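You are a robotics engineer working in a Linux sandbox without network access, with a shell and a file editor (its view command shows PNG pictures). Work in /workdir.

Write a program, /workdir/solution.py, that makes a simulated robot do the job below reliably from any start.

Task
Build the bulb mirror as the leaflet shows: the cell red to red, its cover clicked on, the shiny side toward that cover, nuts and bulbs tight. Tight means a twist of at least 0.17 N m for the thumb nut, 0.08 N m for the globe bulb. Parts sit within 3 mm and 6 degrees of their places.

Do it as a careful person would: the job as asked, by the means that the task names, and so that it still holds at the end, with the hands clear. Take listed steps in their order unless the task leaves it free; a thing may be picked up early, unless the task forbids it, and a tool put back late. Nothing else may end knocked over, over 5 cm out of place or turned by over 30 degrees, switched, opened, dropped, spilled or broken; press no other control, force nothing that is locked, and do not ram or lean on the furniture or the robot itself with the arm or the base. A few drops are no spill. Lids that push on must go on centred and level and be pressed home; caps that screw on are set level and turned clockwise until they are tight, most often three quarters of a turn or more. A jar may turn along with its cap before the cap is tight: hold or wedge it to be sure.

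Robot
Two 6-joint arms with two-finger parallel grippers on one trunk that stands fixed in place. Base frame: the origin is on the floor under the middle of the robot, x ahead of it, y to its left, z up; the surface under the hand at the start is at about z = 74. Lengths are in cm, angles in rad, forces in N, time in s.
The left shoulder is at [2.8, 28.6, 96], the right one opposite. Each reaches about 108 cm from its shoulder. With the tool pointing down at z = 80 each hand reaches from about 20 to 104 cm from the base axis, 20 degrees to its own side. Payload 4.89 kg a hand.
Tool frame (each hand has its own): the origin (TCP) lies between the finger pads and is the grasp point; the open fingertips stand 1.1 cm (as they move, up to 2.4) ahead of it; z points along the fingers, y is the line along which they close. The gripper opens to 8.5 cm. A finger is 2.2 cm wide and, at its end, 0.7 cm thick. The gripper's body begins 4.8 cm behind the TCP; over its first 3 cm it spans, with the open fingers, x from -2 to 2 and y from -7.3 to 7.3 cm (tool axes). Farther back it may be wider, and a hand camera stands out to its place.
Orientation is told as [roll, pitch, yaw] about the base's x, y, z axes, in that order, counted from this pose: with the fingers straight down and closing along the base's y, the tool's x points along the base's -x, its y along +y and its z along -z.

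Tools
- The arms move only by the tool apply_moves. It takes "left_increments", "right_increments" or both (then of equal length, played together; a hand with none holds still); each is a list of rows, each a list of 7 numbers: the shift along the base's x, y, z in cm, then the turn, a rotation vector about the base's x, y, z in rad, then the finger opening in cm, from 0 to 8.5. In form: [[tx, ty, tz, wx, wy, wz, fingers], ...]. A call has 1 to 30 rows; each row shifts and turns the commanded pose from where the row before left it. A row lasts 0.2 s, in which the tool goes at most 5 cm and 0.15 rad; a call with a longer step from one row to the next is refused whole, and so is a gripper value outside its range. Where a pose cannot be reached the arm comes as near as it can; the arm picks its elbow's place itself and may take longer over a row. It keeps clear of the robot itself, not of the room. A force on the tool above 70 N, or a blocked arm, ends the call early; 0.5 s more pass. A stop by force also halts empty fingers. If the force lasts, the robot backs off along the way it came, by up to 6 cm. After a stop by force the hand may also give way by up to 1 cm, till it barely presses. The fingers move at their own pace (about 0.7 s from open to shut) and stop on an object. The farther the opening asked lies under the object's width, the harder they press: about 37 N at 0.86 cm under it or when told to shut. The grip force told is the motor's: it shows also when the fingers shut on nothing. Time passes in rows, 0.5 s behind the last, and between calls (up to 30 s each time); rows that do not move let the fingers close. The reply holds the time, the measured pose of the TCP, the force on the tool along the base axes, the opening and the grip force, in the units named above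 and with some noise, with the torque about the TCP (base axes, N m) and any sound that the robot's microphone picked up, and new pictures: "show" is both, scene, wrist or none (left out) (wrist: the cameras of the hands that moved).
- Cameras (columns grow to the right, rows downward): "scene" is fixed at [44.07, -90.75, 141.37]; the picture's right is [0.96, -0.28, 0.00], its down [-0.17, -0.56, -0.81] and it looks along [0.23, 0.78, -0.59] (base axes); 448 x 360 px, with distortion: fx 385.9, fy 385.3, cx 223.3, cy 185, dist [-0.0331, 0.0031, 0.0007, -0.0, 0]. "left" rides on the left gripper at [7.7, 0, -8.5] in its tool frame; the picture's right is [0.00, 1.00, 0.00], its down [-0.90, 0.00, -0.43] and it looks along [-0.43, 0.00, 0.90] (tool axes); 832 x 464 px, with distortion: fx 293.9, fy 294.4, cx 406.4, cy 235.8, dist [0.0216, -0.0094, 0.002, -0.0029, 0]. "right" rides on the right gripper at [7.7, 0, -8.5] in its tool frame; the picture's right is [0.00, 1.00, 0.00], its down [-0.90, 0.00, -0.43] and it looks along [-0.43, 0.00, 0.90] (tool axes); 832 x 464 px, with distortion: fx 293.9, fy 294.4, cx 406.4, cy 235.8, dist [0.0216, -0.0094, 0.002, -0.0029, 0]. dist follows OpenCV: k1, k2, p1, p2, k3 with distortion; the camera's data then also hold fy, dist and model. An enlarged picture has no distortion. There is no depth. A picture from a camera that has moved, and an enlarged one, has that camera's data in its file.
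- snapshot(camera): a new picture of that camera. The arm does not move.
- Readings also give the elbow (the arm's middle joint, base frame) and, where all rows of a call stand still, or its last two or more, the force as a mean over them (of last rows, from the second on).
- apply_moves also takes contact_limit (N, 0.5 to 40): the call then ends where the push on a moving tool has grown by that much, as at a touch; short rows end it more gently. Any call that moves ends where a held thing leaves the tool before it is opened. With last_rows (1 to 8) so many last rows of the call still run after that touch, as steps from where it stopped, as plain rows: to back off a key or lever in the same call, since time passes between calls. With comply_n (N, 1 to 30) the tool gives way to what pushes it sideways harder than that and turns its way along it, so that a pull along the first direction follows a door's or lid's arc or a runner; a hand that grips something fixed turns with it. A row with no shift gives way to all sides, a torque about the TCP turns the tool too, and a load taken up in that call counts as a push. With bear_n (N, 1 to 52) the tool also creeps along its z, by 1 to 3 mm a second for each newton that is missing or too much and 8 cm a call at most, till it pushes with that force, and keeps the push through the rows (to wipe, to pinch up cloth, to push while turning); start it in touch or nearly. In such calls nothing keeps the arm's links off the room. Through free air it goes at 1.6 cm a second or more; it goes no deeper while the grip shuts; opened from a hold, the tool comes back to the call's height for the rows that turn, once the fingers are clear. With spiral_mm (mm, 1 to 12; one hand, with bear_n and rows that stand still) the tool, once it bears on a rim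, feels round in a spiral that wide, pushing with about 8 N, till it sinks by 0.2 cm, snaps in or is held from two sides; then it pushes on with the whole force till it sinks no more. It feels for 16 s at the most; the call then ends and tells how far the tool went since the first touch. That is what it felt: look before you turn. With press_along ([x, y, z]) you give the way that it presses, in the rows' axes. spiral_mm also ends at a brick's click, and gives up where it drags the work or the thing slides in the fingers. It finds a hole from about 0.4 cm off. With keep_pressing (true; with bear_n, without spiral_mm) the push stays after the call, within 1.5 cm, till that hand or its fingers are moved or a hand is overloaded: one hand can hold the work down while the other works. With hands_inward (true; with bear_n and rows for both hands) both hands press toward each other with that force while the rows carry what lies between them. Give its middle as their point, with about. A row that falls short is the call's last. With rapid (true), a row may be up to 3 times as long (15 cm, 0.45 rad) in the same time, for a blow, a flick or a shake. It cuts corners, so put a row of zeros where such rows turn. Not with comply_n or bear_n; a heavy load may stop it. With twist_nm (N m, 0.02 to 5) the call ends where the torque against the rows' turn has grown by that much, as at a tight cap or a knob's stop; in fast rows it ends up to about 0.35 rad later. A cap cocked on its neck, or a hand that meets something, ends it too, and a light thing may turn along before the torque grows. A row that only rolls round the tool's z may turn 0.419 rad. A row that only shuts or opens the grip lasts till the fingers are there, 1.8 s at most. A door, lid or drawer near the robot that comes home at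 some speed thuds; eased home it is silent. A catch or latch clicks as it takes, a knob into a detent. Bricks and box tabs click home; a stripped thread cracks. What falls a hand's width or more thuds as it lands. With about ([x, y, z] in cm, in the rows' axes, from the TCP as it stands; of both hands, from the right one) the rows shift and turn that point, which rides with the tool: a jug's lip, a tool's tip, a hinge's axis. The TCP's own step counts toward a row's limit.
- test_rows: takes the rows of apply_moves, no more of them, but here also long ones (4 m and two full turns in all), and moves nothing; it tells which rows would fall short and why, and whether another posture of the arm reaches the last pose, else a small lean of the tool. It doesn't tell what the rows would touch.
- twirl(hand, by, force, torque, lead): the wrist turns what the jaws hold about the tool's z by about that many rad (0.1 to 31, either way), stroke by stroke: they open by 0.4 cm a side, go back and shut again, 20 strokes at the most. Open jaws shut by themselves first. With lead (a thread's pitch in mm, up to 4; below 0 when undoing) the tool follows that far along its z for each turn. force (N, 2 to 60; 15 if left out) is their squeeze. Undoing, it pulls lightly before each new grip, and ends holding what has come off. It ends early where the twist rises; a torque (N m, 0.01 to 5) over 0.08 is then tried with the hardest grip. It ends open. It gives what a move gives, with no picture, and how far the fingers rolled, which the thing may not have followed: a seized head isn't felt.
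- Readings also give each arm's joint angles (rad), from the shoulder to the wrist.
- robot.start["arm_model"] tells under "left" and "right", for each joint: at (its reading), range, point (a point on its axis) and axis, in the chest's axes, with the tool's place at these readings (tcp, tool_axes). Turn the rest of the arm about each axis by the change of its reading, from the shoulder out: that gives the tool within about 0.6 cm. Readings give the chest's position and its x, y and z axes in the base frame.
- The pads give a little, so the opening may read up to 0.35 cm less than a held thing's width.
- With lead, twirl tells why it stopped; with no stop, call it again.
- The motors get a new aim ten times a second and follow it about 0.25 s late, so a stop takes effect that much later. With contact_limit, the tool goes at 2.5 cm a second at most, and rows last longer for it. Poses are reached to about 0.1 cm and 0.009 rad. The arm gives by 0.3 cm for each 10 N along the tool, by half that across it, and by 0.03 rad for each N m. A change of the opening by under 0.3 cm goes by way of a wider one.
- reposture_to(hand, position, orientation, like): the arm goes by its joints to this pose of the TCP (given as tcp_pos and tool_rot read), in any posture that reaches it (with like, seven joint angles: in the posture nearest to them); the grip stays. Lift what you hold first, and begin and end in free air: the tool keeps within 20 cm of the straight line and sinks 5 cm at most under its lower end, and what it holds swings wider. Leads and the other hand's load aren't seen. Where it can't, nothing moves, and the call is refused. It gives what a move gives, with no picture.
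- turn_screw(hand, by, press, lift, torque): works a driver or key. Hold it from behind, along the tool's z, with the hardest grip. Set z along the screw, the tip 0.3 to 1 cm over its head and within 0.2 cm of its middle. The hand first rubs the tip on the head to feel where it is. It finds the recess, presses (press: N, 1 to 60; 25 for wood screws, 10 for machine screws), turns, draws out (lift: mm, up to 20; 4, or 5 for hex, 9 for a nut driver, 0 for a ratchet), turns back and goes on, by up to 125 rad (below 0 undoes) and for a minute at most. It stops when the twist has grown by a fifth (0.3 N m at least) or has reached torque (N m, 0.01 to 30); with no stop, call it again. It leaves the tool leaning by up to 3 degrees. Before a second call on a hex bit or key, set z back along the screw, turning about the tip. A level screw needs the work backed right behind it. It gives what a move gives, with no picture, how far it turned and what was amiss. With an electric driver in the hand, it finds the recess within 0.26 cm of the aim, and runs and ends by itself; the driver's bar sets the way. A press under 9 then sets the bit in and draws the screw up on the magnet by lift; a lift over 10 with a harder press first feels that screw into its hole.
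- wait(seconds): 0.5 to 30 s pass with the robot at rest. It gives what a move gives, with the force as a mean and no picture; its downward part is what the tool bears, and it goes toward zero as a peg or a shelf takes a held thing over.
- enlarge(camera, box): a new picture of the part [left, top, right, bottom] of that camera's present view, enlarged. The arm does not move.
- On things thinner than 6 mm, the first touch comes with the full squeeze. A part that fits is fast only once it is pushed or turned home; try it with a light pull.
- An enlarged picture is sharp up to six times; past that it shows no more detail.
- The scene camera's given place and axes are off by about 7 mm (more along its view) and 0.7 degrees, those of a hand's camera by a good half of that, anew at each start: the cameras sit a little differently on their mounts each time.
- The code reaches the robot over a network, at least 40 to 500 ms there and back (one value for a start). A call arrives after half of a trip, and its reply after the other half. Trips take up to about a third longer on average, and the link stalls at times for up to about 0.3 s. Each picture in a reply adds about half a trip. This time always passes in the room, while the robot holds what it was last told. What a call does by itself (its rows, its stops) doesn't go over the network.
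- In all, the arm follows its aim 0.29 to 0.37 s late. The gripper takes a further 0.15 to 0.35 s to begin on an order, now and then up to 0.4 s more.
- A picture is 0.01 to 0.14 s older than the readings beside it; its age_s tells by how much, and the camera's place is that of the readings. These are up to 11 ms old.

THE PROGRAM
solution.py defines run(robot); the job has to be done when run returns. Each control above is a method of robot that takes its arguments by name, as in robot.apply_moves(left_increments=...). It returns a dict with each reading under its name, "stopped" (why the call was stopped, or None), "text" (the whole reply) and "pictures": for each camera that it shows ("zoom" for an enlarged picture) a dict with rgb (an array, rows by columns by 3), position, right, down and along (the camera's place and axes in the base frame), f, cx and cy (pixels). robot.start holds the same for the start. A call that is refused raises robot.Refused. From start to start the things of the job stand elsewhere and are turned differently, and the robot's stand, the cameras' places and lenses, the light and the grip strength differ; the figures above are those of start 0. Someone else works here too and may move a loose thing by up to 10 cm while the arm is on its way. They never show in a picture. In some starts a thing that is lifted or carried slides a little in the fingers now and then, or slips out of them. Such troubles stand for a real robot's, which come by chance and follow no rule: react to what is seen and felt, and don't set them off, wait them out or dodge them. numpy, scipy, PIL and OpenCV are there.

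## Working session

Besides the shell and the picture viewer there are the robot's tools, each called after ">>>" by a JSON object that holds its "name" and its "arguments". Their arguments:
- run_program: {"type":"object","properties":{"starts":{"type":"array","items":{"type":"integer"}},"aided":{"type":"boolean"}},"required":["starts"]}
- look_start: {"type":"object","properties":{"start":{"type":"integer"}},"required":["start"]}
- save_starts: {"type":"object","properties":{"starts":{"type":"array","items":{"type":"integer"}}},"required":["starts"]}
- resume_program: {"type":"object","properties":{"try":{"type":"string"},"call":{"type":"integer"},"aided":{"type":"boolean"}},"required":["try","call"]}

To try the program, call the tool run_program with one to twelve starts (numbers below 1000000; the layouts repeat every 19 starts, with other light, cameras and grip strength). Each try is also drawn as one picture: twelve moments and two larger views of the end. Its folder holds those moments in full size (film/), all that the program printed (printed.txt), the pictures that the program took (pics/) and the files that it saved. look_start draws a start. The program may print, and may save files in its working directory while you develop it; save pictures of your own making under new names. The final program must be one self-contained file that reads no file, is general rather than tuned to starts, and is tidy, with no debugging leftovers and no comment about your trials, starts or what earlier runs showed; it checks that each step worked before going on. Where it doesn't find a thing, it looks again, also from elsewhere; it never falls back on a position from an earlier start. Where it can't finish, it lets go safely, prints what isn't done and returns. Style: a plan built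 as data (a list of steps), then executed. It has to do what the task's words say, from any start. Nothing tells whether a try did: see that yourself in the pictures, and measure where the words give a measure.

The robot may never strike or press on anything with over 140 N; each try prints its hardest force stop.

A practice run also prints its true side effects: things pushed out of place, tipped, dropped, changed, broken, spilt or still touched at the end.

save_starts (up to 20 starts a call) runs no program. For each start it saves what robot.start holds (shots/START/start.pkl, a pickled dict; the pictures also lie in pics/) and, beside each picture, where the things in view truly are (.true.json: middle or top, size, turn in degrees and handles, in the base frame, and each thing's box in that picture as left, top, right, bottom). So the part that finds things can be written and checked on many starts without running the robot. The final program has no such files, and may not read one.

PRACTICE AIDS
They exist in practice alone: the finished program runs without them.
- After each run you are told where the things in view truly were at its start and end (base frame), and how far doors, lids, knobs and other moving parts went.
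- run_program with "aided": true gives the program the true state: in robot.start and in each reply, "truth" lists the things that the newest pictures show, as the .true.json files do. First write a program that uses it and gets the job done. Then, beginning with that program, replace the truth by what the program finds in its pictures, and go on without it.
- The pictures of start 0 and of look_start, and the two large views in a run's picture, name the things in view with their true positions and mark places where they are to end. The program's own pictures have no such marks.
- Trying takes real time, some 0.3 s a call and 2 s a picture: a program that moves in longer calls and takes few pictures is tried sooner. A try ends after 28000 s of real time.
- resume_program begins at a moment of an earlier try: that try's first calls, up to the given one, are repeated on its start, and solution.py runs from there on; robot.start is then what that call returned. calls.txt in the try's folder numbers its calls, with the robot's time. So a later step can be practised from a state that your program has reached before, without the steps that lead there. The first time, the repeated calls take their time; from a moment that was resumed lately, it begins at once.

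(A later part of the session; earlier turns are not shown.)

```bash
cd /workdir; cat src/_head.py src/c_kit.py; cat dev/fake.py
```

```text
"""Builds the bulb mirror: cell, cover, posts, panel, light bar, nuts and bulbs onto its foot.

Every part is described by a small solid model. The hand cameras are calibrated on the foot, parts are
found by colour and measured by fitting the models' edges, and each part is measured once more in the
fingers, by both hands' cameras, before it is put in. Lengths are in cm, angles in rad.
"""
from dataclasses import dataclass, field
from functools import lru_cache
from itertools import permutations, product

import cv2
import numpy as np
from scipy.ndimage import gaussian_filter1d
from scipy.spatial.transform import Rotation

# ---------------------------------------------------------------- the kit
UPRIGHT = np.eye(4)
HALF_TURN = (UPRIGHT, turned(EZ, 180))
QUARTERS = tuple(turned(EZ, angle) for angle in (0, 90, 180, 270))
ANY_SPIN = tuple(turned(EZ, angle) for angle in range(0, 360, 15))


def about(point, turn):
    return frame(point) @ turn @ frame(-np.asarray(point, float))


@dataclass(frozen=True)
class Hold:
    """A way to pinch a part: where, across which of its axes, and how deep the tips may go past that point."""
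    point: tuple
    across: int
    width: float
    depths: tuple
    cost: float = 0.0
    aside: float = 0.0  # how far the point lies off the middle of the pads


@dataclass(frozen=True)
class Thread:
    """A thread: how far above its seat the part rests before it is turned, and the twist that makes it tight."""
    start: float
    pitch: float
    tight: float


@dataclass(frozen=True, eq=False)
class Kind:
    name: str
    model: Model
    rests: tuple = (UPRIGHT,)  # the ways in which it can lie, the usual ones first
    usual: int = 1
    alike: tuple = (UPRIGHT,)  # turns that leave it the same
    mistakable: tuple = (UPRIGHT,)  # turns that leave it looking nearly the same
    overturned: tuple = ()  # more such turns, which only a fall brings about
    holds: tuple = ()
    force: float = np.inf  # how hard the fingers may press on it
    entry: float = 0.0  # the height above its seat at which it first meets its mate
    play: float = np.inf  # how far off the middle of its seat it may be let go
    clicks: bool = False  # whether a catch holds it there
    thread: Thread = None


FOOT = Kind("foot", foot_model(), mistakable=HALF_TURN)
LEAFLET = Kind("leaflet", leaflet_model(), rests=(turned(EX, -30),))
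BULB_TRAY = Kind("bulb tray", tray_model("cups"))
FRAME_TRAY = Kind("frame tray", tray_model("clips"))
CELL = Kind("cell", cell_model(), rests=(turned(EY, 90), UPRIGHT, turned(EY, 180)), alike=ANY_SPIN,
            holds=(Hold((0, 0, 0), 1, 1.8, (0.55, 0.35)), Hold((0, 0, 0.9), 1, 1.8, (0.55,), 0.6),
                   Hold((0, 0, -0.9), 1, 1.8, (0.55,), 0.6)), entry=1.4, clicks=True)
COVER = Kind("cover", cover_model(), rests=(UPRIGHT, turned(EX, 90), turned(EY, 90)), alike=HALF_TURN,
             overturned=(about((0, 0, 1.25), turned(EX, 180)),),
             holds=(Hold((0, 0, 1.7), 1, 3.3, (0.8, 0.4)), Hold((2.4, 0, 1.7), 1, 3.3, (0.8,), 0.8),
                    Hold((0, 0, 1.3), 0, 8.0, (0.7, 0.3), 1.0)), entry=1.7, clicks=True)
POST = Kind("post", post_model(), rests=(UPRIGHT, turned(EX, 90), turned(EY, 90)),
            alike=(UPRIGHT, about((0, 0, 5.5), turned(EX, 180))),
            mistakable=tuple(about((0.2, 0, 0), turn) for turn in ANY_SPIN[::3]),
            holds=(Hold((0.1, 0, 9.0), 1, 2.0, (1.2, 0.6)), Hold((0.2, 0, 9.0), 0, 2.4, (1.2, 0.6), 0.5)),
            entry=14.1)
PANEL = Kind("panel", panel_model(), rests=(turned(EX, 90), turned(EX, -90)), usual=0,
             alike=(UPRIGHT, about((0, 0, 5.45), turned(EY, 180))), mistakable=HALF_TURN,
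             holds=(Hold((0, 0, 9.0), 1, 0.5, (1.3, 0.5)), Hold((4, 0, 9.0), 1, 0.5, (1.3,), 0.8),
                    Hold((-4, 0, 9.0), 1, 0.5, (1.3,), 0.8)), entry=11.0)
BAR = Kind("light bar", bar_model(), rests=(UPRIGHT, turned(EX, 90), turned(EX, 180)), alike=HALF_TURN,
           holds=(Hold((0, 0, 0.9), 1, 3.0, (0.55, 0.2, -0.1)), Hold((2.6, 0, 0.9), 1, 3.0, (0.55, 0.2), 0.5),
                  Hold((5.2, 0, 0.9), 1, 3.0, (0.55,), 1.2)), entry=3.1)
NUT = Kind("nut", nut_model(), rests=(UPRIGHT, turned(EX, 90), turned(EX, 180)), alike=ANY_SPIN,
           overturned=(about((0, 0, 0.7), turned(EX, 180)),),
           holds=(Hold((0, 0, 0.8), 1, 2.45, (0.45, 0.25)), Hold((0, 0, 0.75), 1, 2.45, (0.35, 0.18), 1.0, 0.78)),
           entry=0.7, thread=Thread(0.63, 0.1, 0.17))
BULB = Kind("bulb", bulb_model(), rests=(UPRIGHT, turned(EY, 75)), usual=2, alike=ANY_SPIN,
            holds=(Hold(tuple(GLOBE), 1, 2.8, (1.0, 0.6)),), force=15, entry=0.42, play=0.1,
            thread=Thread(0.83, 0.25, 0.08))

PANEL_CLIPS = frame((0, 9.2, 0.5))


@dataclass(frozen=True, eq=False)
class Step:
    """One part, and its seat in the foot's frame: x toward the red plate, y from the cell toward the rods."""
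    name: str
    kind: Kind
    seat: np.ndarray


PLAN = [
    Step("the cell, red end to the red plate", CELL, frame((0, -2.4, 3.27)) @ turned(EY, 90)),
    Step("the cover", COVER, frame((0, -2.4, 2.24))),
    Step("the first post, groove inward", POST, frame((10, 2, 2.2)) @ turned(EZ, 180)),
    Step("the second post, groove inward", POST, frame((-10, 2, 2.2))),
    Step("the panel, shiny side to the cover", PANEL, frame((0, 2, 2.2))),
    Step("the light bar", BAR, frame((0, 2, 13.2))),
    Step("the first nut", NUT, frame((10, 2, 14.97))),
    Step("the second nut", NUT, frame((-10, 2, 14.97))),
    Step("the middle bulb", BULB, frame((0, 2, 15.15))),
    Step("the second bulb", BULB, frame((5.2, 2, 15.15))),
    Step("the third bulb", BULB, frame((-5.2, 2, 15.15))),
]


@dataclass(eq=False)
class Thing:
    kind: Kind
    pose: np.ndarray
    views: list = field(default_factory=list)  # pictures that show it where it is now
    awkward: int = 0  # how often the fingers have tried to get at it

    @property
    def middle(self):
        return carry(self.pose, self.kind.model.spots[:, :3].mean(0))

    def skin(self, spacing=0.7):
        return carry(self.pose, self.kind.model.skin(spacing))


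def solids_of(things):
    return Solids((thing.kind.model, thing.pose) for thing in things)


def moved(things, change):
    return [Thing(thing.kind, change @ thing.pose) for thing in things]


def offset(kind, pose, place):
    """How far a part is from a place, in cm and rad, whichever way round it may equally sit."""
    if kind.alike is ANY_SPIN:
        return norm(pose[:3, 3] - place[:3, 3]), angle_between(pose[:3, 2], place[:3, 2])
    middle = frame(Thing(kind, UPRIGHT).middle)
    return min((gap(pose @ turn @ middle, place @ middle) for turn in kind.alike), key=lambda found: found[1])


"logic test: kinematic robot, perfect vision"
from t_post import *
import cur,traceback
def scene_of(s):
    f=f'/workdir/tmp/full{s}.pkl'; K={k.name:k for k in vars(cur).values() if isinstance(k,Kind)}
    if not os.path.exists(f'/workdir/runs/009_start{s}'):
        NAMES['mirror panel']=PANEL; T=[]
        for u in truth(s):
            k=NAMES[u['name']]; c=np.array(u['centre']); R=turned(EZ,u['yaw'])
            if k is LEAFLET: t=Thing(k,frame(c)@R@frame([0,-9.65,-13.3])@turned(EX,-30))
            else:
                t=Thing(k,R@k.rests[0] if k is CELL else R); sk=t.skin(); t.pose=shifted(t.pose,c-(sk.min(0)+sk.max(0))/2)
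            T.append(t)
        x=min(t.skin()[:,0].min() for t in T)-3; return np.array([x,-70.]),np.array([x+82,70.]),T
    if not os.path.exists(f):
        V,S,A=prep(s)
        for anyhow in (False,True):
          for kind,n in((COVER,1),(PANEL,1),(POST,2),(BAR,1),(CELL,1),(BULB,3),(NUT,2)):
            n-=sum(p.kind is kind for p in S.loose)
            if n: S.find_parts(kind,A,n,anyhow)
        pickle.dump((S.low,S.high,[(t.kind.name,t.pose) for t in S.things]),open(f,'wb'))
    low,high,T=pickle.load(open(f,'rb')); return low,high,[Thing(K[n],p) for n,p in T]
class Fake:
    class Refused(Exception): pass
    def __init__(s,n):
        s.start=pickle.load(open(f'/workdir/shots/{n}/start.pkl','rb')); s.r=dict(s.start); s.t=0; s.calls=s.pics=0; s.turned={}
    def bind(s,b): s.b=b; s.pose={h.side:h.pose for h in b.hands}
    def out(s,**k):
        for h,p in s.pose.items():
            s.r[h+'_tcp_pos']=p[:3,3].round(2); s.r[h+'_tool_rot']=Rotation.from_matrix(p[:3,:3]@DOWN).as_euler('xyz').round(3)
        s.calls+=1; return {**s.r,'stopped':None,**k}
    def snapshot(s,camera):
        h=[h for h in s.b.hands if h.side==camera][0]; c=s.pose[camera]@h.mount; s.pics+=1; s.t+=.5
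        p=dict(s.start['pictures'][camera],position=c[:3,3],right=c[:3,0],down=c[:3,1],along=c[:3,2]); return s.out(pictures={camera:p,'zoom':p})
    def enlarge(s,camera,box):
        assert 0<=box[0]<box[2]<=832 and 0<=box[1]<box[3]<=464,box
        return s.snapshot(camera)
    def wait(s,seconds): s.t+=seconds; return s.out()
    def apply_moves(s,contact_limit=None,twist_nm=None,**k):
        (name,rows),=[(a,b) for a,b in k.items() if a.endswith('ments')]; side=name.split('_')[0]; h=[h for h in s.b.hands if h.side==side][0]; rows=np.array(rows); assert 1<=len(rows)<=30
        P=[]; p=s.pose[side]; stop=None; sc=s.b.scene; s.t+=.9
        for r in rows:
            lim=.419 if norm(np.cross(r[3:6],p[:3,2]))<.01 else .15
            if norm(r[:3])>5 or norm(r[3:6])>lim or not 0<=r[6]<=8.5: print('REFUSED',r); raise s.Refused(str(r))
            p=frame(p[:3,3]+r[:3],rot(r[3:6])@p[:3,:3]); s.t+=.2
            if h.load and contact_limit and r[2]<0:
                t=Thing(h.load.kind,p@h.held); floor=t.skin()[:,2].min()-TABLE
                for st in PLAN:
                    seat=s.b.seats(st)[0]
                    if st.kind is t.kind and norm(Thing(t.kind,seat).middle[:2]-t.middle[:2])<1: floor=t.middle[2]-Thing(t.kind,seat).middle[2]
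                if floor<0: p=shifted(p,-floor*EZ); stop='contact'; s.b.link.sounds='x'
            if twist_nm:
                key=len(sc.built); s.turned[key]=s.turned.get(key,0)-r[5]; th=PLAN[key-1].kind.thread
                if s.turned[key]>th.start/th.pitch*6.283: stop='twist'
            P.append(p)
            if stop: break
        s.pose[side]=p; P=np.array(P); j,ok=h.arm.solve(P)
        if ok.min()<-.05 or np.abs(j[:,5]).max()>3.05 or np.abs(np.diff(j,axis=0)).max(initial=0)>.6: print('  !! reach',side,ok.mean(),np.abs(j[:,5]).max())
        near=[t for t in sc.things if t.kind.holds and min(norm(carry(t.pose@a,o.point)-carry(p,[0,0,1.6])) for o in t.kind.holds for a in t.kind.alike[:2])<1.5]
        room=min(hand_room(s.b.scene.obstacles(near+[h.load])+Solids(h.other.bulk()),P,rows[-1,6] if not h.load else h.hold.width).min(),1) if len(P)>1 and norm(rows[:,:6]).max()>0 else 1
        if room<-.05: print('  !! room',side,round(room,2),p[:3,3],[f.name for f in traceback.extract_stack()][-7:-3])
        w=rows[-1,6]; f=0
        for t in near+[h.load]*bool(h.load):
            o=max(t.kind.holds,key=lambda o:abs((p@h.held if t is h.load else t.pose)[:3,o.across]@p[:3,1]))
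            if w<o.width: w,f=o.width-.03,min(37,37*(o.width-rows[-1,6]))
        s.r[side+'_grip_width']=w; s.r[side+'_finger_force']=f; s.r[side+'_moment']=[0,0,.3*(len(rows)==1 and f>0)]
        return s.out(stopped=stop)
def test(n):
    low,high,T=scene_of(n); robot=Fake(n); print('=====',n,len(T))
    cur.fit=lambda *a,**k:Fit(np.eye(4),100,100,1); cur.edge_tally=lambda *a:(100,100); cur.calibrate=lambda *a:None; Camera.balance=lambda *a:None
    def table(s,v): s.low,s.high=low,high
    def furn(s,a): s.furniture=s.furniture or [t for t in T if t.kind in(LEAFLET,BULB_TRAY,FRAME_TRAY)]
    def foot(s,a): s.built=s.built or [t for t in T if t.kind is FOOT]; return True
    def parts(b,a): b.scene.loose=[t for t in T if t.kind.holds and t not in b.scene.built]
    Scene.find_table,Scene.find_furniture,Scene.find_foot,Builder.find_parts=table,furn,foot,parts; Scene.chart=lambda s,v:None
    def init(b,r): INIT(b,r); r.bind(b)
    def plan(sc,hands,part,*a):
        t0=time.time(); g=PG(sc,hands,part,*a)
        print(f'  grasp {part.kind.name}',g and f'{g.hand.side} cost {g.cost:.2f} hold{part.kind.holds.index(g.hold)} open {g.opening:.1f} lean {lean(part.pose@g.tool):.2f}/{lean(g.target@g.tool):.2f}',f'{time.time()-t0:.1f}s t={robot.t:.0f} calls {robot.calls} pics {robot.pics} cpu {time.time()-T0:.0f}'); return g
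    Builder.__init__=init; cur.plan_grasp=plan; T0=time.time(); cur.print=lambda m:m.startswith('Done') or print(m)
    try: run(robot)
    except Exception: traceback.print_exc()
    print(f'end t={robot.t:.0f} calls {robot.calls} pics {robot.pics} cpu {time.time()-T0:.0f}')
INIT,PG=Builder.__init__,plan_grasp
if __name__=='__main__':
    if sys.argv[1]=='prep':
        for n in map(int,sys.argv[2:]):
            T=scene_of(n)[2]; tr=truth(n); NAMES['mirror panel']=PANEL; o=''
            for t in T[4:]:
                sk=t.skin(); c=(sk.min(0)+sk.max(0))/2; d=min([norm(u['centre']-c) for u in tr if NAMES[u['name']] is t.kind]+[99])
                if d>.6: o+=f' {t.kind.name} {d:.1f}'
            print(n,len(T),o,flush=True)
    else:
        for n in map(int,sys.argv[1:]): test(n)
```

```bash
cd /workdir; sed -n 1,360p src/h_builder.py
```

```text
# ---------------------------------------------------------------- the work
HOVER = 17.2  # height over the table at which a part's underside clears the rods and sockets
LET_GO = 0.25  # how far over the table a part may still be when the fingers touch down
SURVEY_HEIGHT = 112.0
CLEAR_OF_TRUNK = 23.0
FOOT_SLID = np.array([0.3, 0.3, 0.02, 0.001, 0.001, 0.03])
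IN_FINGERS = np.array([0.3, 0.04, 0.3, 0.004, 0.1, 0.004])
GLOBE_IN_FINGERS = np.array([0.3, 0.04, 0.3, 0.1, 0.1, 0.1])
SEATED = np.array([0.04, 0.04, 0.3, 0.01, 0.01, 0.02])
ON_THREAD = np.array([0.1, 0.1, 0.4, 0.05, 0.05, 0.05])
# Where to feel for the way in, in the foot's frame, after each look.
NUDGES = [np.vstack([NONE, radius * circle(4) @ rot(turn * EZ)])
          for radius, turn in ((0.13, np.pi / 4), (0.16, 0), (0.26, np.pi / 4), (0.3, 0))]


class Builder:
    def __init__(self, robot):
        self.link, self.scene = Link(robot), Scene()
        self.hands = self.link.hands
        self.missing = {}  # how many parts of each kind are still to go in
        self.fallen = set()  # the kinds of which a part may have fallen
        self.surveys = 0

    # ------------------------------------------------------------ getting about
    def obstacles(self, hand, with_other=True):
        solids = self.scene.obstacles([hand.load])
        return solids + Solids(hand.other.bulk(), margin=1.5) if with_other else solids

    def way(self, hand, goal):
        """A route that passes over all loose things, since these may have been moved."""
        points = np.vstack([hand_skin(8.5)[0]] + ([carry(hand.held, hand.load.kind.model.skin(1.0))] if hand.load else []))
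        below = hang(np.stack([hand.aim, goal]), points).max()
        lowest = self.scene.skyline([hand.load]) + below + 2 if self.scene.built else SURVEY_HEIGHT
        return route(hand, goal, self.obstacles(hand), lowest)

    def follow(self, hand, poses):
        stopped = hand.play(poses)
        self.check_load(hand)
        if stopped:
            raise Trouble(f"the {hand.side} arm was stopped on its way")
        hand.settle(poses[-1])

    def travel(self, hand, goal):
        """Takes a hand to a pose through free air. The other hand makes way if it must."""
        poses = self.way(hand, goal)
        if poses is None and not hand.other.load:
            self.park(hand.other)
            poses = self.way(hand, goal)
        if poses is None:
            raise Trouble(f"there is no free way for the {hand.side} hand")
        self.follow(hand, poses)

    def reaches(self, hand, goal):
        """Tries to travel to a pose for which there are others to choose from. Tells whether the hand got there."""
        load = hand.load
        try:
            self.travel(hand, goal)
        except Trouble as trouble:
            if hand.load is not load:
                raise
            print(f"A pose is left out: {trouble}.")
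            return False
        return True

    def leave(self, hand):
        """Takes a hand out to its own side. Tells whether there was a way."""
        goal = frame((48, np.sign(hand.arm.points[0, 1]) * 42, SURVEY_HEIGHT - 4), DOWN)
        poses = self.way(hand, hand.arm.rolled(goal[None], np.clip(hand.arm.roll(hand.aim[None]), -2.5, 2.5))[0])
        if poses is not None:
            self.follow(hand, poses)
        return poses is not None

    def park(self, hand):
        if not (self.leave(hand) or self.leave(hand.other) and self.leave(hand)):
            raise Trouble(f"the {hand.side} hand has no way out")

    def make_way(self, hand, poses):
        """Sends the other hand off if it is near any of these poses of a hand."""
        other = Solids(hand.other.bulk(), margin=1.3)
        if min(hand_room(other, poses, 8.5).min(), hand.arm_room(other, poses).min()) < 2.4:
            self.park(hand.other)

    def check_load(self, hand):
        if hand.load and not hand.pinches(hand.hold.width):
            part = hand.load
            hand.let_go(hand.hold.width + 0.3)
            self.scene.loose.remove(part)
            self.fallen.add(part.kind)
            raise Trouble(f"the {part.kind.name} is not in the fingers any more")

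    @property
    def holder(self):
        return next((hand for hand in self.hands if hand.load), None)

    def nearest_hand(self, thing):
        return min(self.hands, key=lambda hand: abs(thing.pose[1, 3] - hand.arm.points[0, 1]))

    # ------------------------------------------------------------ looking
    def vantage(self, hand, points, subjects, known=(), elevations=(20, 38, 55), sweep=()):
        """Takes a hand's camera to where it has the points in view and adds most to the known views of the subjects.

        These are (things, spread) pairs. It keeps clear of the other hand at the poses of its sweep; with none, that
        hand can be sent off."""
        if hand.width < 8:
            hand.grip(8.5)
        robot, obstacles = hand.other.bulk(), self.scene.obstacles()
        for pose in sweep:
            obstacles += Solids(hand.other.bulk(pose), margin=2.0)
        for choice in (elevations, (8, 30, 46, 65)):
            poses = np.stack([viewpoints(points, choice, stretch) for stretch in (1.0, 1.35, 0.75, 1.7)], 1)
            poses = np.vstack([poses, [[hand.aim] * 4]]).reshape(-1, 4, 4)
            room = np.minimum(hand_room(obstacles, poses, 8.5), hand.arm_room(obstacles, poses))
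            free = ((room > 2.0) & (poses[:, 0, 3] > CLEAR_OF_TRUNK)).reshape(-1, 4)
            poses = poses[(4 * np.arange(len(free)) + free.argmax(1))[free.any(1)]]
            if len(poses) < (4 if choice is elevations else 1):
                continue
            views = [hand.view_from(pose, robot=robot) for pose in poses]
            rolls = hand.arm.roll(np.vstack([poses, hand.aim[None]]))
            framed = np.array([view.frames(view.project(points)).mean() > 0.6 for view in views], bool)
            merit = -0.02 * norm(poses[:, :3, 3] - hand.aim[:3, 3]) - 0.3 * np.abs(rolls[:-1] - rolls[-1])
            merit -= [3 * sum(norm(view.eye - old.eye) < 4 for old in known) for view in views]
            for things, spread in subjects:
                others = self.scene.solids(things)
                before = np.eye(6) + sum(knowledge(view, things, others, spread) for view in known)
                merit += [np.linalg.slogdet(before + knowledge(view, things, others, spread))[1] for view in views]
            for pose in poses[framed][np.argsort(-merit[framed])[:6]]:
                if sum(gap(pose, hand.aim)) < 0.01:
                    return
                if (not len(sweep) or self.way(hand, pose) is not None) and self.reaches(hand, pose):
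                    return
        raise Trouble(f"the {hand.side} camera has no place to look from")

    def overview(self):
        """Pictures of the whole table from above, from other places each time."""
        left, right = self.hands
        shift, heading = ((0, 0), (5, 35), (-5, -35), (3, 70), (0, -70))[self.surveys % 5]
        self.surveys += 1
        views = []
        for hand, x, y in ((left, 46, 44), (right, 46, -10), (left, 72, 44), (right, 72, -10),
                           (right, 72, -44), (left, 72, 10), (right, 46, -44), (left, 46, 10)):
            if hand.load:
                continue
            if hand.width < 8:
                hand.grip(8.5)
            axes = (turned(EZ, heading * np.sign(y)) @ turned(EY, 5))[:3, :3] @ DOWN
            if self.reaches(hand, frame((x + shift, y, SURVEY_HEIGHT), axes)):
                views.append(hand.glance())
        return views

    def first_look(self):
        """Finds the table, the furniture, the foot and the parts, and calibrates both cameras on the foot."""
        scene = self.scene = Scene()
        views = self.overview()
        for hand in self.hands:
            own = [view for view in views if view.camera is hand.camera]
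            if not own:
                raise Trouble(f"there is no picture from the {hand.side} camera")
            hand.camera.correction = np.eye(4)
            hand.camera.balance(own)
        scene.find_table(views)
        atlas = scene.chart(views)
        scene.find_furniture(atlas)
        if not scene.find_foot(atlas):
            raise Trouble("the foot is not to be seen")
        calibrate(scene.foot, views, scene.solids(scene.built))
        self.find_parts(scene.chart(views))
        close = [view for hand in self.hands for view in self.views_around_foot(hand)]
        others, before = scene.solids(scene.built), scene.foot.pose
        calibrate(scene.foot, close, others)
        for view in close:
            matched, shown = edge_tally([scene.foot], [view], others)
            if matched < 0.55 * shown:
                raise Trouble("the pictures of the foot do not agree with each other")
        for thing in scene.furniture + scene.loose:
            thing.pose = shifted(thing.pose, (scene.foot.pose - before)[:3, 3])
            self.refine(thing, views, LOOSE * 0.5 if thing.kind.holds else ON_TABLE, 0.5)

    def views_around_foot(self, hand):
        """Close pictures of the foot, with the wrist rolled and leaning in ways that show how the camera sits."""
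        points, views = self.scene.foot.skin(), []
        wanted = [(20, -2.3), (48, -1.0), (20, 0.0), (48, 1.0), (20, 2.3)]
        for elevation, roll in wanted[::1 if hand.arm.roll(hand.aim[None])[0] < 0 else -1]:
            poses, obstacles = viewpoints(points, [elevation, 0.75 * elevation]), self.scene.obstacles()
            free = np.minimum(hand_room(obstacles, poses, 8.5), hand.arm_room(obstacles, poses)) > 2.3
            misfit = np.abs(hand.arm.roll(poses) - roll) + 0.5 * (np.arange(len(poses)) >= len(poses) / 2) + 99 * ~free
            if not any(self.reaches(hand, pose) for pose in poses[np.argsort(misfit)[:3]]):
                raise Trouble(f"the {hand.side} camera cannot get round the foot")
            views += hand.look(points)
        return views

    def find_parts(self, atlas):
        """Finds anew all the parts that are neither built in nor in a hand."""
        scene = self.scene
        scene.loose = [hand.load for hand in self.hands if hand.load]
        for anyhow, kind in product((False, True), (COVER, PANEL, POST, BAR, CELL, BULB, NUT)):
            count = self.missing.get(kind, 0) - sum(part.kind is kind for part in scene.loose)
            if count > 0:
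                scene.find_parts(kind, atlas, count, anyhow)
        for view in atlas.views:
            view.forget()

    def survey(self):
        atlas = self.scene.chart(self.overview())
        self.scene.find_furniture(atlas)
        if not self.scene.find_foot(atlas):
            raise Trouble("the foot is not to be seen")
        self.find_parts(atlas)

    def follow_foot(self, views):
        """Measures the foot anew by all that is built on it, as it slides easily. Tells whether it is about where it was."""
        scene = self.scene
        result = fit(scene.built, views, scene.solids(scene.built), scene.foot.pose, FOOT_SLID, 0.3, 5)
        if result.edges < 0.6:
            return False
        level = result.change @ scene.foot.pose
        level = frame((*level[:2, 3], TABLE), rot(np.arctan2(level[1, 0], level[0, 0]) * EZ))
        change = level @ inverse(scene.foot.pose)
        for thing in scene.built:
            thing.pose = change @ thing.pose
        return True

    def check_foot(self, views):
        """Follows the foot; if it has been moved, looks for it again, and gives up the present move."""
        if not self.follow_foot(views):
            for hand in self.hands:
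                self.park(hand)
            self.survey()
            raise Trouble("the foot was not where it had been")

    def refine(self, thing, views, spread=LOOSE * 0.5, reach=0.3):
        result = max((fit([thing], views, self.scene.solids([thing]), frame(thing.middle), spread, *effort)
                      for effort in ((reach, 3), (0.12, 1))), key=lambda found: found.score)
        if result.good:
            thing.pose = result.change @ thing.pose
        return result.good

    def inspect(self, part):
        """Looks closely at a loose part, from further sides till it is clear how it lies. Tells whether it is still there."""
        hand, kind, others = self.nearest_hand(part), part.kind, self.scene.solids([part])
        fallen, views = bool(kind in (COVER, NUT, BULB) and (kind in self.fallen or part.pose[2, 2] < 0.9)), []
        for look, (reach, clear) in enumerate(((0.4, 0.8), (0.6, 0.74), (0.5, 0.5))):
            self.vantage(hand, part.skin(), [([part], LOOSE)], views or part.views[-1:], (38, 55))
            views += hand.look(part.skin())
            anyhow = fallen or look == 2 or kind is NUT
            result, pose = best_reading(kind, part.pose, views, others, LOOSE * 0.5, reach, 6, anyhow)
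            if result.colour < 0.2 or result.edges > clear and look >= fallen:
                break
        if not result.good:
            return False
        stayed = norm(Thing(kind, pose).middle - part.middle) < 0.5
        part.pose = pose
        self.refine(part, part.views * int(stayed) + views)
        part.views = views
        return True

    def choose_part(self, step):
        """The loose part for a step, closely seen where it lies now."""
        seat = self.seats(step)[0][:3, 3]
        for attempt in range(5):
            parts = {part: norm(part.pose[:3, 3] - seat) for part in self.scene.loose if part.kind is step.kind}
            if len(parts) >= self.missing[step.kind] or parts and attempt > 1:
                part = min(parts, key=lambda part: (parts[part] > 4, part.awkward, parts[part]))
                if part.awkward < 2 and self.inspect(part):
                    return part
                print(f"The {step.kind.name} is looked for anew.")
            self.survey()
        raise Trouble(f"no loose {step.kind.name} is to be seen")

    # ------------------------------------------------------------ picking
    def take_hold(self, part, grasp):
        """Closes a hand on a part, after a last look at it from just above."""
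        hand, above = grasp.hand, backed_off(grasp.tool, [6.0])[0]
        self.scene.tried.append((hand, part.pose @ grasp.tool))
        part.awkward += 1
        self.make_way(hand, part.pose @ np.stack([above, grasp.tool]))
        hand.opening = grasp.opening
        self.travel(hand, part.pose @ above)
        views, before, earlier, part.views = hand.look(part.skin()), part.pose, part.views, []
        seen = self.refine(part, earlier + views)
        matched, shown = edge_tally([part], views, self.scene.solids([part]))
        if not seen or offset(part.kind, part.pose, before)[0] > 0.5 or matched < 0.4 * shown:
            raise Trouble(f"the {part.kind.name} is not where it was")
        tool = part.pose @ grasp.tool
        hand.slide(backed_off(tool, [4.5])[0])
        if hand.slide(tool, 0.5, contact_limit=6) and gap(hand.pose, tool)[0] > 0.25:
            hand.slide(backed_off(hand.aim, [5.0])[0])
            raise Trouble(f"the fingers met something on the way to the {part.kind.name}")
        hand.pinch(grasp.hold.width, part.kind.force)
        if not hand.pinches(grasp.hold.width):
            hand.grip(grasp.opening)
            hand.slide(backed_off(hand.aim, [6.0])[0])
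            raise Trouble(f"the fingers did not close on the {part.kind.name} as they should")
        hand.load, hand.hold, hand.source, part.awkward = part, grasp.hold, part.pose, 0
        hand.held = shifted(inverse(grasp.tool), carry(inverse(hand.pose), tool[:3, 3]) * [1, 0, 1])

    def lift(self, hand):
        """Lifts a part straight up, out of what it lies in or sits on."""
        part = hand.load
        others, skin = self.scene.solids([part]), part.skin()
        rise = next((rise for rise in np.arange(3, 18, 1.5) if others.distance(skin + rise * EZ).min() > 1.0), 18)
        stuck = hand.slide(shifted(hand.aim, 1.5 * EZ), 0.4, contact_limit=15)
        self.check_load(hand)
        if stuck:
            self.release(hand)
            raise Trouble(f"the {part.kind.name} is stuck")
        hand.slide(shifted(hand.aim, (rise - 1.5) * EZ), 1.5)
        self.check_load(hand)

    def release(self, hand):
        hand.let_go(hand.hold.width + 0.8)
        hand.slide(backed_off(hand.aim, [1.5])[0], 0.5)
        hand.slide(backed_off(hand.aim, [4.5])[0])

    def seats(self, step):
        """Where a part may be let go: in its seat, or at the start of its thread."""
        pose = shifted(self.scene.foot.pose @ step.seat, step.kind.thread.start * EZ if step.kind.thread else 0)
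        return [pose @ turn for turn in step.kind.alike]

    def rise_over(self, step):
        return TABLE + HOVER - Thing(step.kind, self.seats(step)[0]).skin()[:, 2].min()

    def grasp_for_seat(self, step, part, source):
        return plan_grasp(self.scene, self.hands, part, source, self.seats(step), self.rise_over(step) + 1.5)

    def detour(self, step, part):
        """The best grasp that takes a part to a bare spot from which it can go on, or at least sets it more upright."""
        grasps = []
        for rank, targets in enumerate(self.table_places(part)):
            for _ in range(4):
                grasp = targets and plan_grasp(self.scene, self.hands, part, part.pose, targets, 3.0)
                if not grasp:
                    break
                onward = self.grasp_for_seat(step, part, shifted(grasp.target, -LET_GO * EZ))
                grasp.cost += onward.cost + 1 if onward else 20 + rank
                grasps += [grasp] * bool(onward or grasp.target[2, 2] > part.pose[2, 2] + 0.5)
                targets = [target for target in targets if not onward and offset(part.kind, target, grasp.target)[1] > 0.5]
            if any(grasp.cost < 2.5 for grasp in grasps):
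                break
        return min(grasps, key=lambda grasp: grasp.cost, default=None)

    def fetch(self, step, part):
        """Picks a part up in a way that suits its seat. Tells whether it could; if not, it moves it to a better place."""
        grasp = direct = self.grasp_for_seat(step, part, part.pose)
        if not direct or direct.cost > 2.5:
            grasp = min(filter(None, (direct, self.detour(step, part))), key=lambda grasp: grasp.cost, default=None)
        if not grasp:
            part.awkward += 1
            raise Trouble(f"the fingers cannot get at the {part.kind.name}")
        self.take_hold(part, grasp)
        self.lift(grasp.hand)
        if grasp is not direct:
            print(f"The {step.kind.name} cannot go in as it lies; it is set down elsewhere first.")
            self.set_down(grasp.hand, [grasp.target])
        return grasp is direct

    # ------------------------------------------------------------ putting
    def table_places(self, part):
        """For each way in which a part can lie, and each bare spot, its poses there."""
        spots = self.scene.free_spots(part, [hand.arm.points[0] for hand in self.hands])
        for rest, spot in product(part.kind.rests, spots):
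```

```bash
cd /workdir; sed -n 361,720p src/h_builder.py
```

```text
            spins = part.kind.alike if abs(rest[2, 2]) < 0.99 or part.kind.alike is not ANY_SPIN else [UPRIGHT]
            yield [frame(spot) @ turn @ lying(part.kind, rest, TABLE + LET_GO) @ spin for turn in ANY_SPIN for spin in spins]

    def best_target(self, hand, targets, rise):
        """Which of the targets suits the way in which the hand holds its part."""
        tools = np.array(targets) @ inverse(hand.held)
        room = placing_room(hand, self.obstacles(hand, False), tools, hand.hold.width, rise)
        turn = np.abs(hand.arm.roll(tools) - hand.arm.roll(hand.aim[None]))
        cost = np.where((room > -0.1) & (lean(tools) < 1.05), lean(tools) + 0.1 * turn + np.maximum(0, 1.5 - room), np.inf)
        return int(cost.argmin()) if np.isfinite(cost).any() else None

    def find_load(self, hand, views):
        """Fits a held part to the views: where it was taken, or else slid down between the fingers."""
        part, others, best = hand.load, self.scene.solids([hand.load]), Fit(UPRIGHT)
        spread = GLOBE_IN_FINGERS if part.kind is BULB else IN_FINGERS
        for slip, reach, tries in [(0, 0.14, 1)] + [(slip, 0.4, 5) for slip in (0, 0.6, 1.2, 1.8, 2.4)]:
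            slid = frame(-slip * EZ)
            pivot = slid @ frame(carry(part.pose, hand.hold.point), hand.pose[:3, :3])
            result = fit(moved([part], slid), views, others, pivot, spread, reach, tries)
            if result.edges > best.edges + 0.02:
                best, best.change = result, result.change @ slid
            if best.edges > (0.8 if tries > 1 else 0.88):
                break
        return best

    def measure_load(self, hand, depth, step=None, known=()):
        """Measures with both cameras how a part sits in the fingers, and where its seat is, depth cm under it.

        It looks from another side than the known views, and returns the views that it used."""
        part, watcher, scene, known = hand.load, hand.other, self.scene, list(known)
        subjects = [([part], LOOSE)] + [(scene.built, FOOT_SLID)] * bool(step)
        for least in (0.75, 0.7, 0.6, 0.6):
            points, before = np.vstack([part.skin(), scene.around(step)]) if step else part.skin(), part.middle
            views = hand.look(part.skin())
            sweep = shifted(hand.aim, np.linspace(0, -depth, 3)[:, None] * EZ)
            self.vantage(watcher, points, subjects, views + known, sweep=sweep)
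            views += watcher.look(part.skin())
            hand.rest(1)
            self.check_load(hand)
            result = self.find_load(hand, views)
            if result.edges > 0.55:
                part.pose = result.change @ part.pose
                hand.held = inverse(hand.pose) @ part.pose
            if result.edges < least:
                known += views
            elif norm(part.middle - before) < 0.5:
                if step:
                    self.check_foot(watcher.look(scene.around(step)) + hand.look(scene.around(step)))
                return views
        raise Trouble(f"it is not clear how the {part.kind.name} sits in the fingers")

    def align(self, hand, target):
        """Brings a held part as exactly to a pose as the arm allows: turned once, then only shifted."""
        for attempt in range(3):
            turn = target[:3, :3] @ hand.load.pose[:3, :3].T
            turn = turn if attempt == 0 and norm(rotvec(turn)) > 0.006 else np.eye(3)
            place = target[:3, 3] - turn @ hand.pose[:3, :3] @ hand.held[:3, 3]
            if attempt and norm(place[:2] - hand.aim[:2, 3]) < 0.05 and abs(place[2] - hand.aim[2, 3]) < 0.15:
                return
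            hand.slide(frame(place, turn @ hand.aim[:3, :3]), 1.0)
            self.check_load(hand)

    def lower(self, hand, depth, force, step=0.2):
        """Lowers a hand till it is stopped, by depth cm at most. Tells how far the part went."""
        before = hand.pose[2, 3]
        hand.slide(shifted(hand.aim, -depth * EZ), step, contact_limit=force)
        self.check_load(hand)
        return before - hand.pose[2, 3]

    def carry_over(self, hand, targets, rise):
        """Carries a held part to 2 cm more than rise above the target that suits its hold. Tells which; None if it cannot."""
        choice = self.best_target(hand, targets, rise)
        if choice is None:
            return None
        self.make_way(hand, shifted(targets[choice], np.outer((0, rise), EZ)) @ inverse(hand.held))
        goal = shifted(targets[choice], (rise + 2) * EZ) @ inverse(hand.held)
        return choice if any(self.reaches(hand, goal) for _ in range(2)) else None

    def set_down(self, hand, wanted=()):
        """Stands a held part on the table: at a wanted pose, on any bare spot, or else where it came from."""
        part = hand.load
        for targets in filter(None, (wanted, *self.table_places(part), [hand.source])):
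            choice = self.carry_over(hand, targets, 2.0)
            if choice is not None:
                try:
                    self.measure_load(hand, 4)
                    self.align(hand, shifted(targets[choice], 3.0 * EZ))
                except Trouble:
                    if not hand.load:
                        raise
                self.lower(hand, 1.8, 4, 0.5)
                self.lower(hand, 2.5, 2.5, 0.12)
                return self.release(hand)
        raise Trouble(f"the {part.kind.name} cannot be set down as it is held")

    def insert(self, hand, step):
        """Carries a part over its seat, measures it there, and lowers it in by feel."""
        part, kind, rise, known = hand.load, step.kind, self.rise_over(step), []
        choice = self.carry_over(hand, self.seats(step), rise)
        if choice is None:
            self.set_down(hand)
            raise Trouble(f"the {kind.name} could not go in as it was held")

        def above(height):
            return shifted(self.seats(step)[choice], height * EZ)

        for attempt, nudges in enumerate(NUDGES):
            for _ in range(3):
                views = self.measure_load(hand, rise + 2, step, known)
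                distance, angle = gap(part.pose, above(rise + 1.5))
                if distance < 1.5 and angle < 0.1:
                    break
                self.travel(hand, above(rise + 2) @ inverse(hand.held))
            known += views
            if attempt:
                self.leave(hand.other)
            self.link.sounds = ""
            self.align(hand, above(rise + 0.4))
            if self.feel_in(hand, above(0), nudges @ self.scene.foot.pose[:3, :3].T) and self.press_home(hand, above(0)):
                return self.release(hand)
            short = part.pose[2, 3] - above(0)[2, 3]
            print(f"The {kind.name} stopped {short:.1f} cm short of its seat.")
            hand.slide(shifted(hand.aim, (rise + 2 - short) * EZ), 0.8)
            self.check_load(hand)
        self.set_down(hand)
        raise Trouble(f"the {kind.name} does not go in")

    def feel_in(self, hand, seat, nudges):
        """Lowers a part to its mate and taps about there, till it sinks in. Tells whether it did."""
        part = hand.load
        mouth, depth = shifted(seat, part.kind.entry * EZ), min(0.6, part.kind.entry)
        free = part.pose[2, 3] - mouth[2, 3] - 0.8
        if free > 1 and self.lower(hand, free, 5, 0.5) < free - 0.5:
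            return False
        for nudge in nudges:
            self.align(hand, shifted(mouth, nudge + 0.4 * EZ))
            self.lower(hand, 0.4 + depth, 5, 0.15)
            if part.pose[2, 3] < mouth[2, 3] - 0.55 * depth:
                return True
            hand.slide(shifted(hand.aim, 0.35 * EZ), 0.4)
        return False

    def press_home(self, hand, seat):
        """Lowers a part the rest of its way, and past its catch. Tells whether it got there."""
        part = hand.load
        for force in (5, 8, 12, 12):
            left = part.pose[2, 3] - seat[2, 3]
            if left < 1.2 or self.lower(hand, left - 0.6, force, 0.5) > left - 0.9:
                self.lower(hand, part.pose[2, 3] - seat[2, 3] + 0.5, force, 0.12)
            left, astray = part.pose[2, 3] - seat[2, 3], (seat - part.pose)[:3, 3] * [1, 1, 0]
            if norm(astray) > part.kind.play and force < 10:
                hand.slide(shifted(hand.aim, 0.2 * EZ + astray), 0.2)
                continue
            if part.kind.clicks:
                if left < 0.3 and (self.link.sounds or force > 10 and left < 0.15):
                    return True
            elif left < 0.2 or left < 0.35 and force > 5:
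                return True
            sideways = hand.read("force") * [1, 1, 0]
            hand.slide(shifted(hand.aim, 0.2 * EZ + 0.1 * unit(sideways) * (norm(sideways) > 2)), 0.2)
        return False

    def push_down(self, step, part):
        """Straightens a part that is nearly in its seat and presses it down, unless its thread has already taken it."""
        seat = min(self.seats(step), key=lambda seat: gap(part.pose, seat)[1])
        height = part.pose[2, 3] - seat[2, 3]
        if step.kind.thread and height < -0.2:
            return self.nearest_hand(part)
        grasp = plan_grasp(self.scene, self.hands, part, part.pose, self.seats(step), 0.5)
        if not grasp:
            raise Trouble(f"the fingers cannot get at the {part.kind.name}")
        self.take_hold(part, grasp)
        grasp.hand.slide(shifted(seat, height * EZ) @ grasp.tool, 0.2)
        self.lower(grasp.hand, height + 0.6, 5 if step.kind.thread else 12, 0.1)
        self.release(grasp.hand)
        return grasp.hand

    def misfit(self, step, part):
        """How far a part is from its seat, or from anywhere along its thread: in cm and rad."""
        seat, thread = self.scene.foot.pose @ step.seat, step.kind.thread
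        height = np.clip(part.pose[2, 3] - seat[2, 3], 0, thread.start) if thread else 0
        return offset(step.kind, part.pose, shifted(seat, height * EZ))

    def measure_seated(self, hand, step, part):
        """Measures a part at its seat with both cameras."""
        scene, views = self.scene, []
        points, spread = np.vstack([part.skin(), scene.around(step)]), ON_THREAD if step.kind.thread else SEATED
        seat = min(self.seats(step), key=lambda seat: gap(part.pose, seat)[1])
        on_foot = inverse(scene.foot.pose) @ frame((*seat[:2, 3], part.pose[2, 3]), seat[:3, :3])
        for watcher in (hand, hand.other, hand.other):
            part.pose = scene.foot.pose @ on_foot
            if views:
                self.vantage(watcher, points, [([part], spread), (scene.built, FOOT_SLID)], views, sweep=[watcher.other.aim])
            views += watcher.look(points)
            if watcher is not hand and self.follow_foot(views):
                part.pose = scene.foot.pose @ on_foot
                result = fit([part], views, scene.solids([part]), frame(part.middle), spread, 0.3, 6)
                if result.good or result.edges > 0.85:
                    part.pose, part.views = result.change @ part.pose, views
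                    return
        self.fallen.add(part.kind)
        raise Trouble(f"the {part.kind.name} is not to be seen in its seat")

    def put_in(self, step):
        """Brings a part to its seat, or onto its thread, and sees that it is there. Returns the hand and the part."""
        kind = step.kind
        for _ in range(5):
            hand, slack = self.holder, 1.5 if kind.thread else 1
            part = hand.load if hand else self.choose_part(step)
            distance, angle = self.misfit(step, part)
            if not hand and distance < 1.0 and angle < 0.35:
                hand, slack = self.push_down(step, part), slack + 0.2
            elif hand or self.fetch(step, part):
                hand = self.holder
                self.insert(hand, step)
            else:
                continue
            self.measure_seated(hand, step, part)
            distance, angle = self.misfit(step, part)
            if distance < 0.25 * slack and angle < 0.08 * slack:
                return hand, part
            print(f"The {kind.name} is {distance:.2f} cm and {np.degrees(angle):.0f} degrees off its seat.")
        raise Trouble(f"the {kind.name} does not stay in its seat")

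    # ------------------------------------------------------------ screwing
    def screw_poses(self, hand, part, rolls):
        """The tool's poses, from straight above, on a part that stands on its thread."""
        hold = part.kind.holds[0]
        point = part.pose[:3, 3] + (hold.point[2] + tip_reach(hold.width) - hold.depths[0]) * EZ
        return hand.arm.rolled(np.stack([frame(point, DOWN)] * len(rolls)), np.array(rolls))

    def roll(self, hand, angle, rate, pitch=0.0, **options):
        """Rolls the wrist clockwise, following a thread. Tells how far it got and whether it was stopped."""
        before, count = hand.arm.roll(hand.pose[None])[0], int(abs(angle) / rate) + 1
        angles = np.r_[np.arange(1, count + 1) / count, 1][:, None] * angle * EZ
        stopped = hand.play(hand.aim @ frame(angles * pitch / (2 * np.pi), rot(angles)), **options)
        return hand.arm.roll(hand.pose[None])[0] - before, stopped

    def regrip(self, hand, step, part, force):
        """Opens the fingers, rolls back, looks where the foot is now, and closes them on the part again.

        It follows the foot only past what one picture may be off by, lest the strokes walk it across the table."""
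        scene, width = self.scene, step.kind.holds[0].width
        hand.grip(width + 0.8)
        self.roll(hand, -ROLL_LIMIT - hand.arm.roll(hand.aim[None])[0], 0.41)
        self.check_foot(hand.look(scene.around(step)))
        astray = (scene.foot.pose @ step.seat - part.pose)[:3, 3] * [1, 1, 0]
        part.pose = shifted(part.pose, unit(astray) * max(0, norm(astray) - 0.2))
        goal = self.screw_poses(hand, part, [-ROLL_LIMIT])[0]
        if hand.slide(goal, 0.5, contact_limit=5) and gap(hand.pose, goal)[0] > 0.3:
            raise Trouble(f"the fingers met something beside the {step.kind.name}")
        if gap(hand.aim, goal)[0] > 0.05:
            hand.slide(goal)
        hand.pinch(width, force)
        if abs(hand.width - width) > 0.6:
            raise Trouble(f"the fingers did not close on the {step.kind.name} as they should")

    def screw(self, hand, step, part):
        """Turns a part down its thread and tightens it, then sees that it is in its seat."""
        width, obstacles = step.kind.holds[0].width, self.scene.obstacles()
        rolls = np.linspace(-ROLL_LIMIT, ROLL_LIMIT, 12)
        part.pose = frame((*carry(self.scene.foot.pose, step.seat[:3, 3])[:2], part.pose[2, 3]))
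        hand = max((hand, hand.other),
                   key=lambda hand: min(1, hand.arm_room(obstacles, self.screw_poses(hand, part, rolls)).min()))
        spin = self.screw_poses(hand, part, rolls)
        self.make_way(hand, np.vstack([spin, shifted(spin, 5 * EZ)]))
        hand.opening = width + 0.8
        self.travel(hand, shifted(spin[0], 4 * EZ))
        try:
            self.run_down(hand, step, part)
            self.tighten(hand, step, part)
        finally:
            if hand.pose[2, 3] < spin[0, 2, 3] + 2:
                hand.grip(width + 0.8)
                hand.slide(backed_off(hand.aim, [5.0])[0], 1.0)
        self.measure_seated(hand, step, part)
        distance, _ = offset(step.kind, part.pose, self.scene.foot.pose @ step.seat)
        if distance > 0.25:
            raise Trouble(f"the {step.kind.name} is {distance:.2f} cm off its seat")

    def run_down(self, hand, step, part):
        """Turns a part stroke by stroke, with a light grip, till its twist begins to rise."""
        thread, seat = step.kind.thread, TABLE + step.seat[2, 3]
        for _ in range(int(thread.start / thread.pitch) + 5):
            self.regrip(hand, step, part, 8)
            near = part.pose[2, 3] < seat + thread.pitch + 0.1
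            angle, stopped = self.roll(hand, 2 * ROLL_LIMIT, 0.2 if near else 0.41, thread.pitch, twist_nm=0.055)
            part.pose[2, 3] = max(seat, part.pose[2, 3] - angle * thread.pitch / (2 * np.pi))
            if stopped and (part.pose[2, 3] < seat + thread.pitch + 0.15 or angle < 1):
                return

    def tighten(self, hand, step, part):
        """Turns in small steps till the twist is ample; or safely enough, if the grip gives way before."""
        for margin in (1.3, 1.15, 1.15, 1.15):
            self.regrip(hand, step, part, step.kind.force)
            wanted, angle, twists = margin * step.kind.thread.tight + 0.01, 0, [0.0] * 3
            while angle < 3:
                turn = 0.1 if twists[-1] < wanted - 0.14 else 0.05
                angle += turn
                hand.play([hand.aim @ frame(axes=rot(turn * EZ))])
                twists.append(hand.read("moment")[2])
                if np.mean(twists[-4:]) > wanted:
                    return
        raise Trouble(f"the {step.kind.name} does not get tight")

    # ------------------------------------------------------------ the whole job
    def persist(self, name, action, tries=8):
        for _ in range(tries):
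            try:
                return action()
            except Trouble as trouble:
                print(f"At {name}: {trouble}.")
        raise Trouble(f"{name} did not succeed")

    def prepare(self, plan):
        for step in plan:
            self.missing[step.kind] = self.missing.get(step.kind, 0) + 1
        self.persist("the first look", self.first_look)

    def mount(self, step):
        hand, part = self.put_in(step)
        if step.kind.thread:
            self.screw(hand, step, part)
        part.pose, part.views = self.scene.foot.pose @ step.seat, []
        self.scene.loose.remove(part)
        self.scene.built.append(part)
        self.missing[step.kind] -= 1

    def perform(self, step):
        self.persist(step.name, lambda: self.mount(step))

    def withdraw(self):
        """Sets down what is still held, and takes both hands clear of the work."""
        for hand in sorted(self.hands, key=lambda hand: not hand.load):
            for _ in range(3):
                try:
                    if hand.load:
                        self.set_down(hand)
                    self.park(hand)
                    break
                except Trouble as trouble:
                    print(f"At clearing the {hand.side} hand: {trouble}.")


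def run(robot):
    builder, pending = Builder(robot), list(PLAN)
    try:
        builder.prepare(PLAN)
        for step in PLAN:
            builder.perform(step)
            pending.remove(step)
            print(f"Done: {step.name}.")
    except Trouble as trouble:
        print(f"Stopped: {trouble}. Not done: {'; '.join(step.name for step in pending)}.")
    finally:
        builder.withdraw()
```

```bash
cd /workdir; ls runs/028_start76; cat runs/028_start76/printed.txt; tail -25 runs/028_start76/calls.txt | cut -c1-200; cat dev/tight.sh; du -sh runs; df -h . | tail -1
```

```text
calls.txt
film
film.png
pics
printed.txt
solution.py
Done: the cell, red end to the red plate.
Done: the cover.
Done: the first post, groove inward.
Done: the second post, groove inward.
Done: the panel, shiny side to the cover.
Done: the light bar.
Done: the first nut.
Done: the second nut.
Done: the middle bulb.
Done: the second bulb.
Done: the third bulb.
610 1258.7 s apply_moves
611 1260.5 s apply_moves
612 1264.6 s apply_moves
613 1266.5 s apply_moves
614 1270.6 s apply_moves
615 1271.3 s enlarge
616 1273.4 s apply_moves
617 1275.4 s apply_moves
618 1277.8 s apply_moves
619 1279.7 s apply_moves
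620 1281.5 s apply_moves
621 1281.8 s enlarge
622 1284.0 s apply_moves
623 1285.8 s apply_moves
624 1286.8 s apply_moves
625 1287.9 s apply_moves
626 1288.9 s apply_moves
627 1289.9 s apply_moves
628 1291.8 s apply_moves
629 1294.7 s apply_moves
630 1297.0 s apply_moves
631 1297.3 s enlarge
632 1298.2 s enlarge
633 1302.6 s apply_moves
634 1306.3 s apply_moves
#!/bin/bash
awk '/regrip>pinch>grip/{match($0,/w[0-9.]+\/[0-9.]+/); g=substr($0,RSTART,RLENGTH)} /tighten>regrip>roll/{printf " | "} /1r .*screw>tighten  *$/{match($0,/M\[[^]]*\]/); split(substr($0,RSTART+2,RLENGTH-3),m,","); printf "%d ", m[3]*100} /### Done.*(nut|bulb)/{printf "(%s) %s\n", g, $5}' /workdir/runs/$1/log.txt
9.2G	runs
/dev/vda        252G   11G   71G  14% /
```

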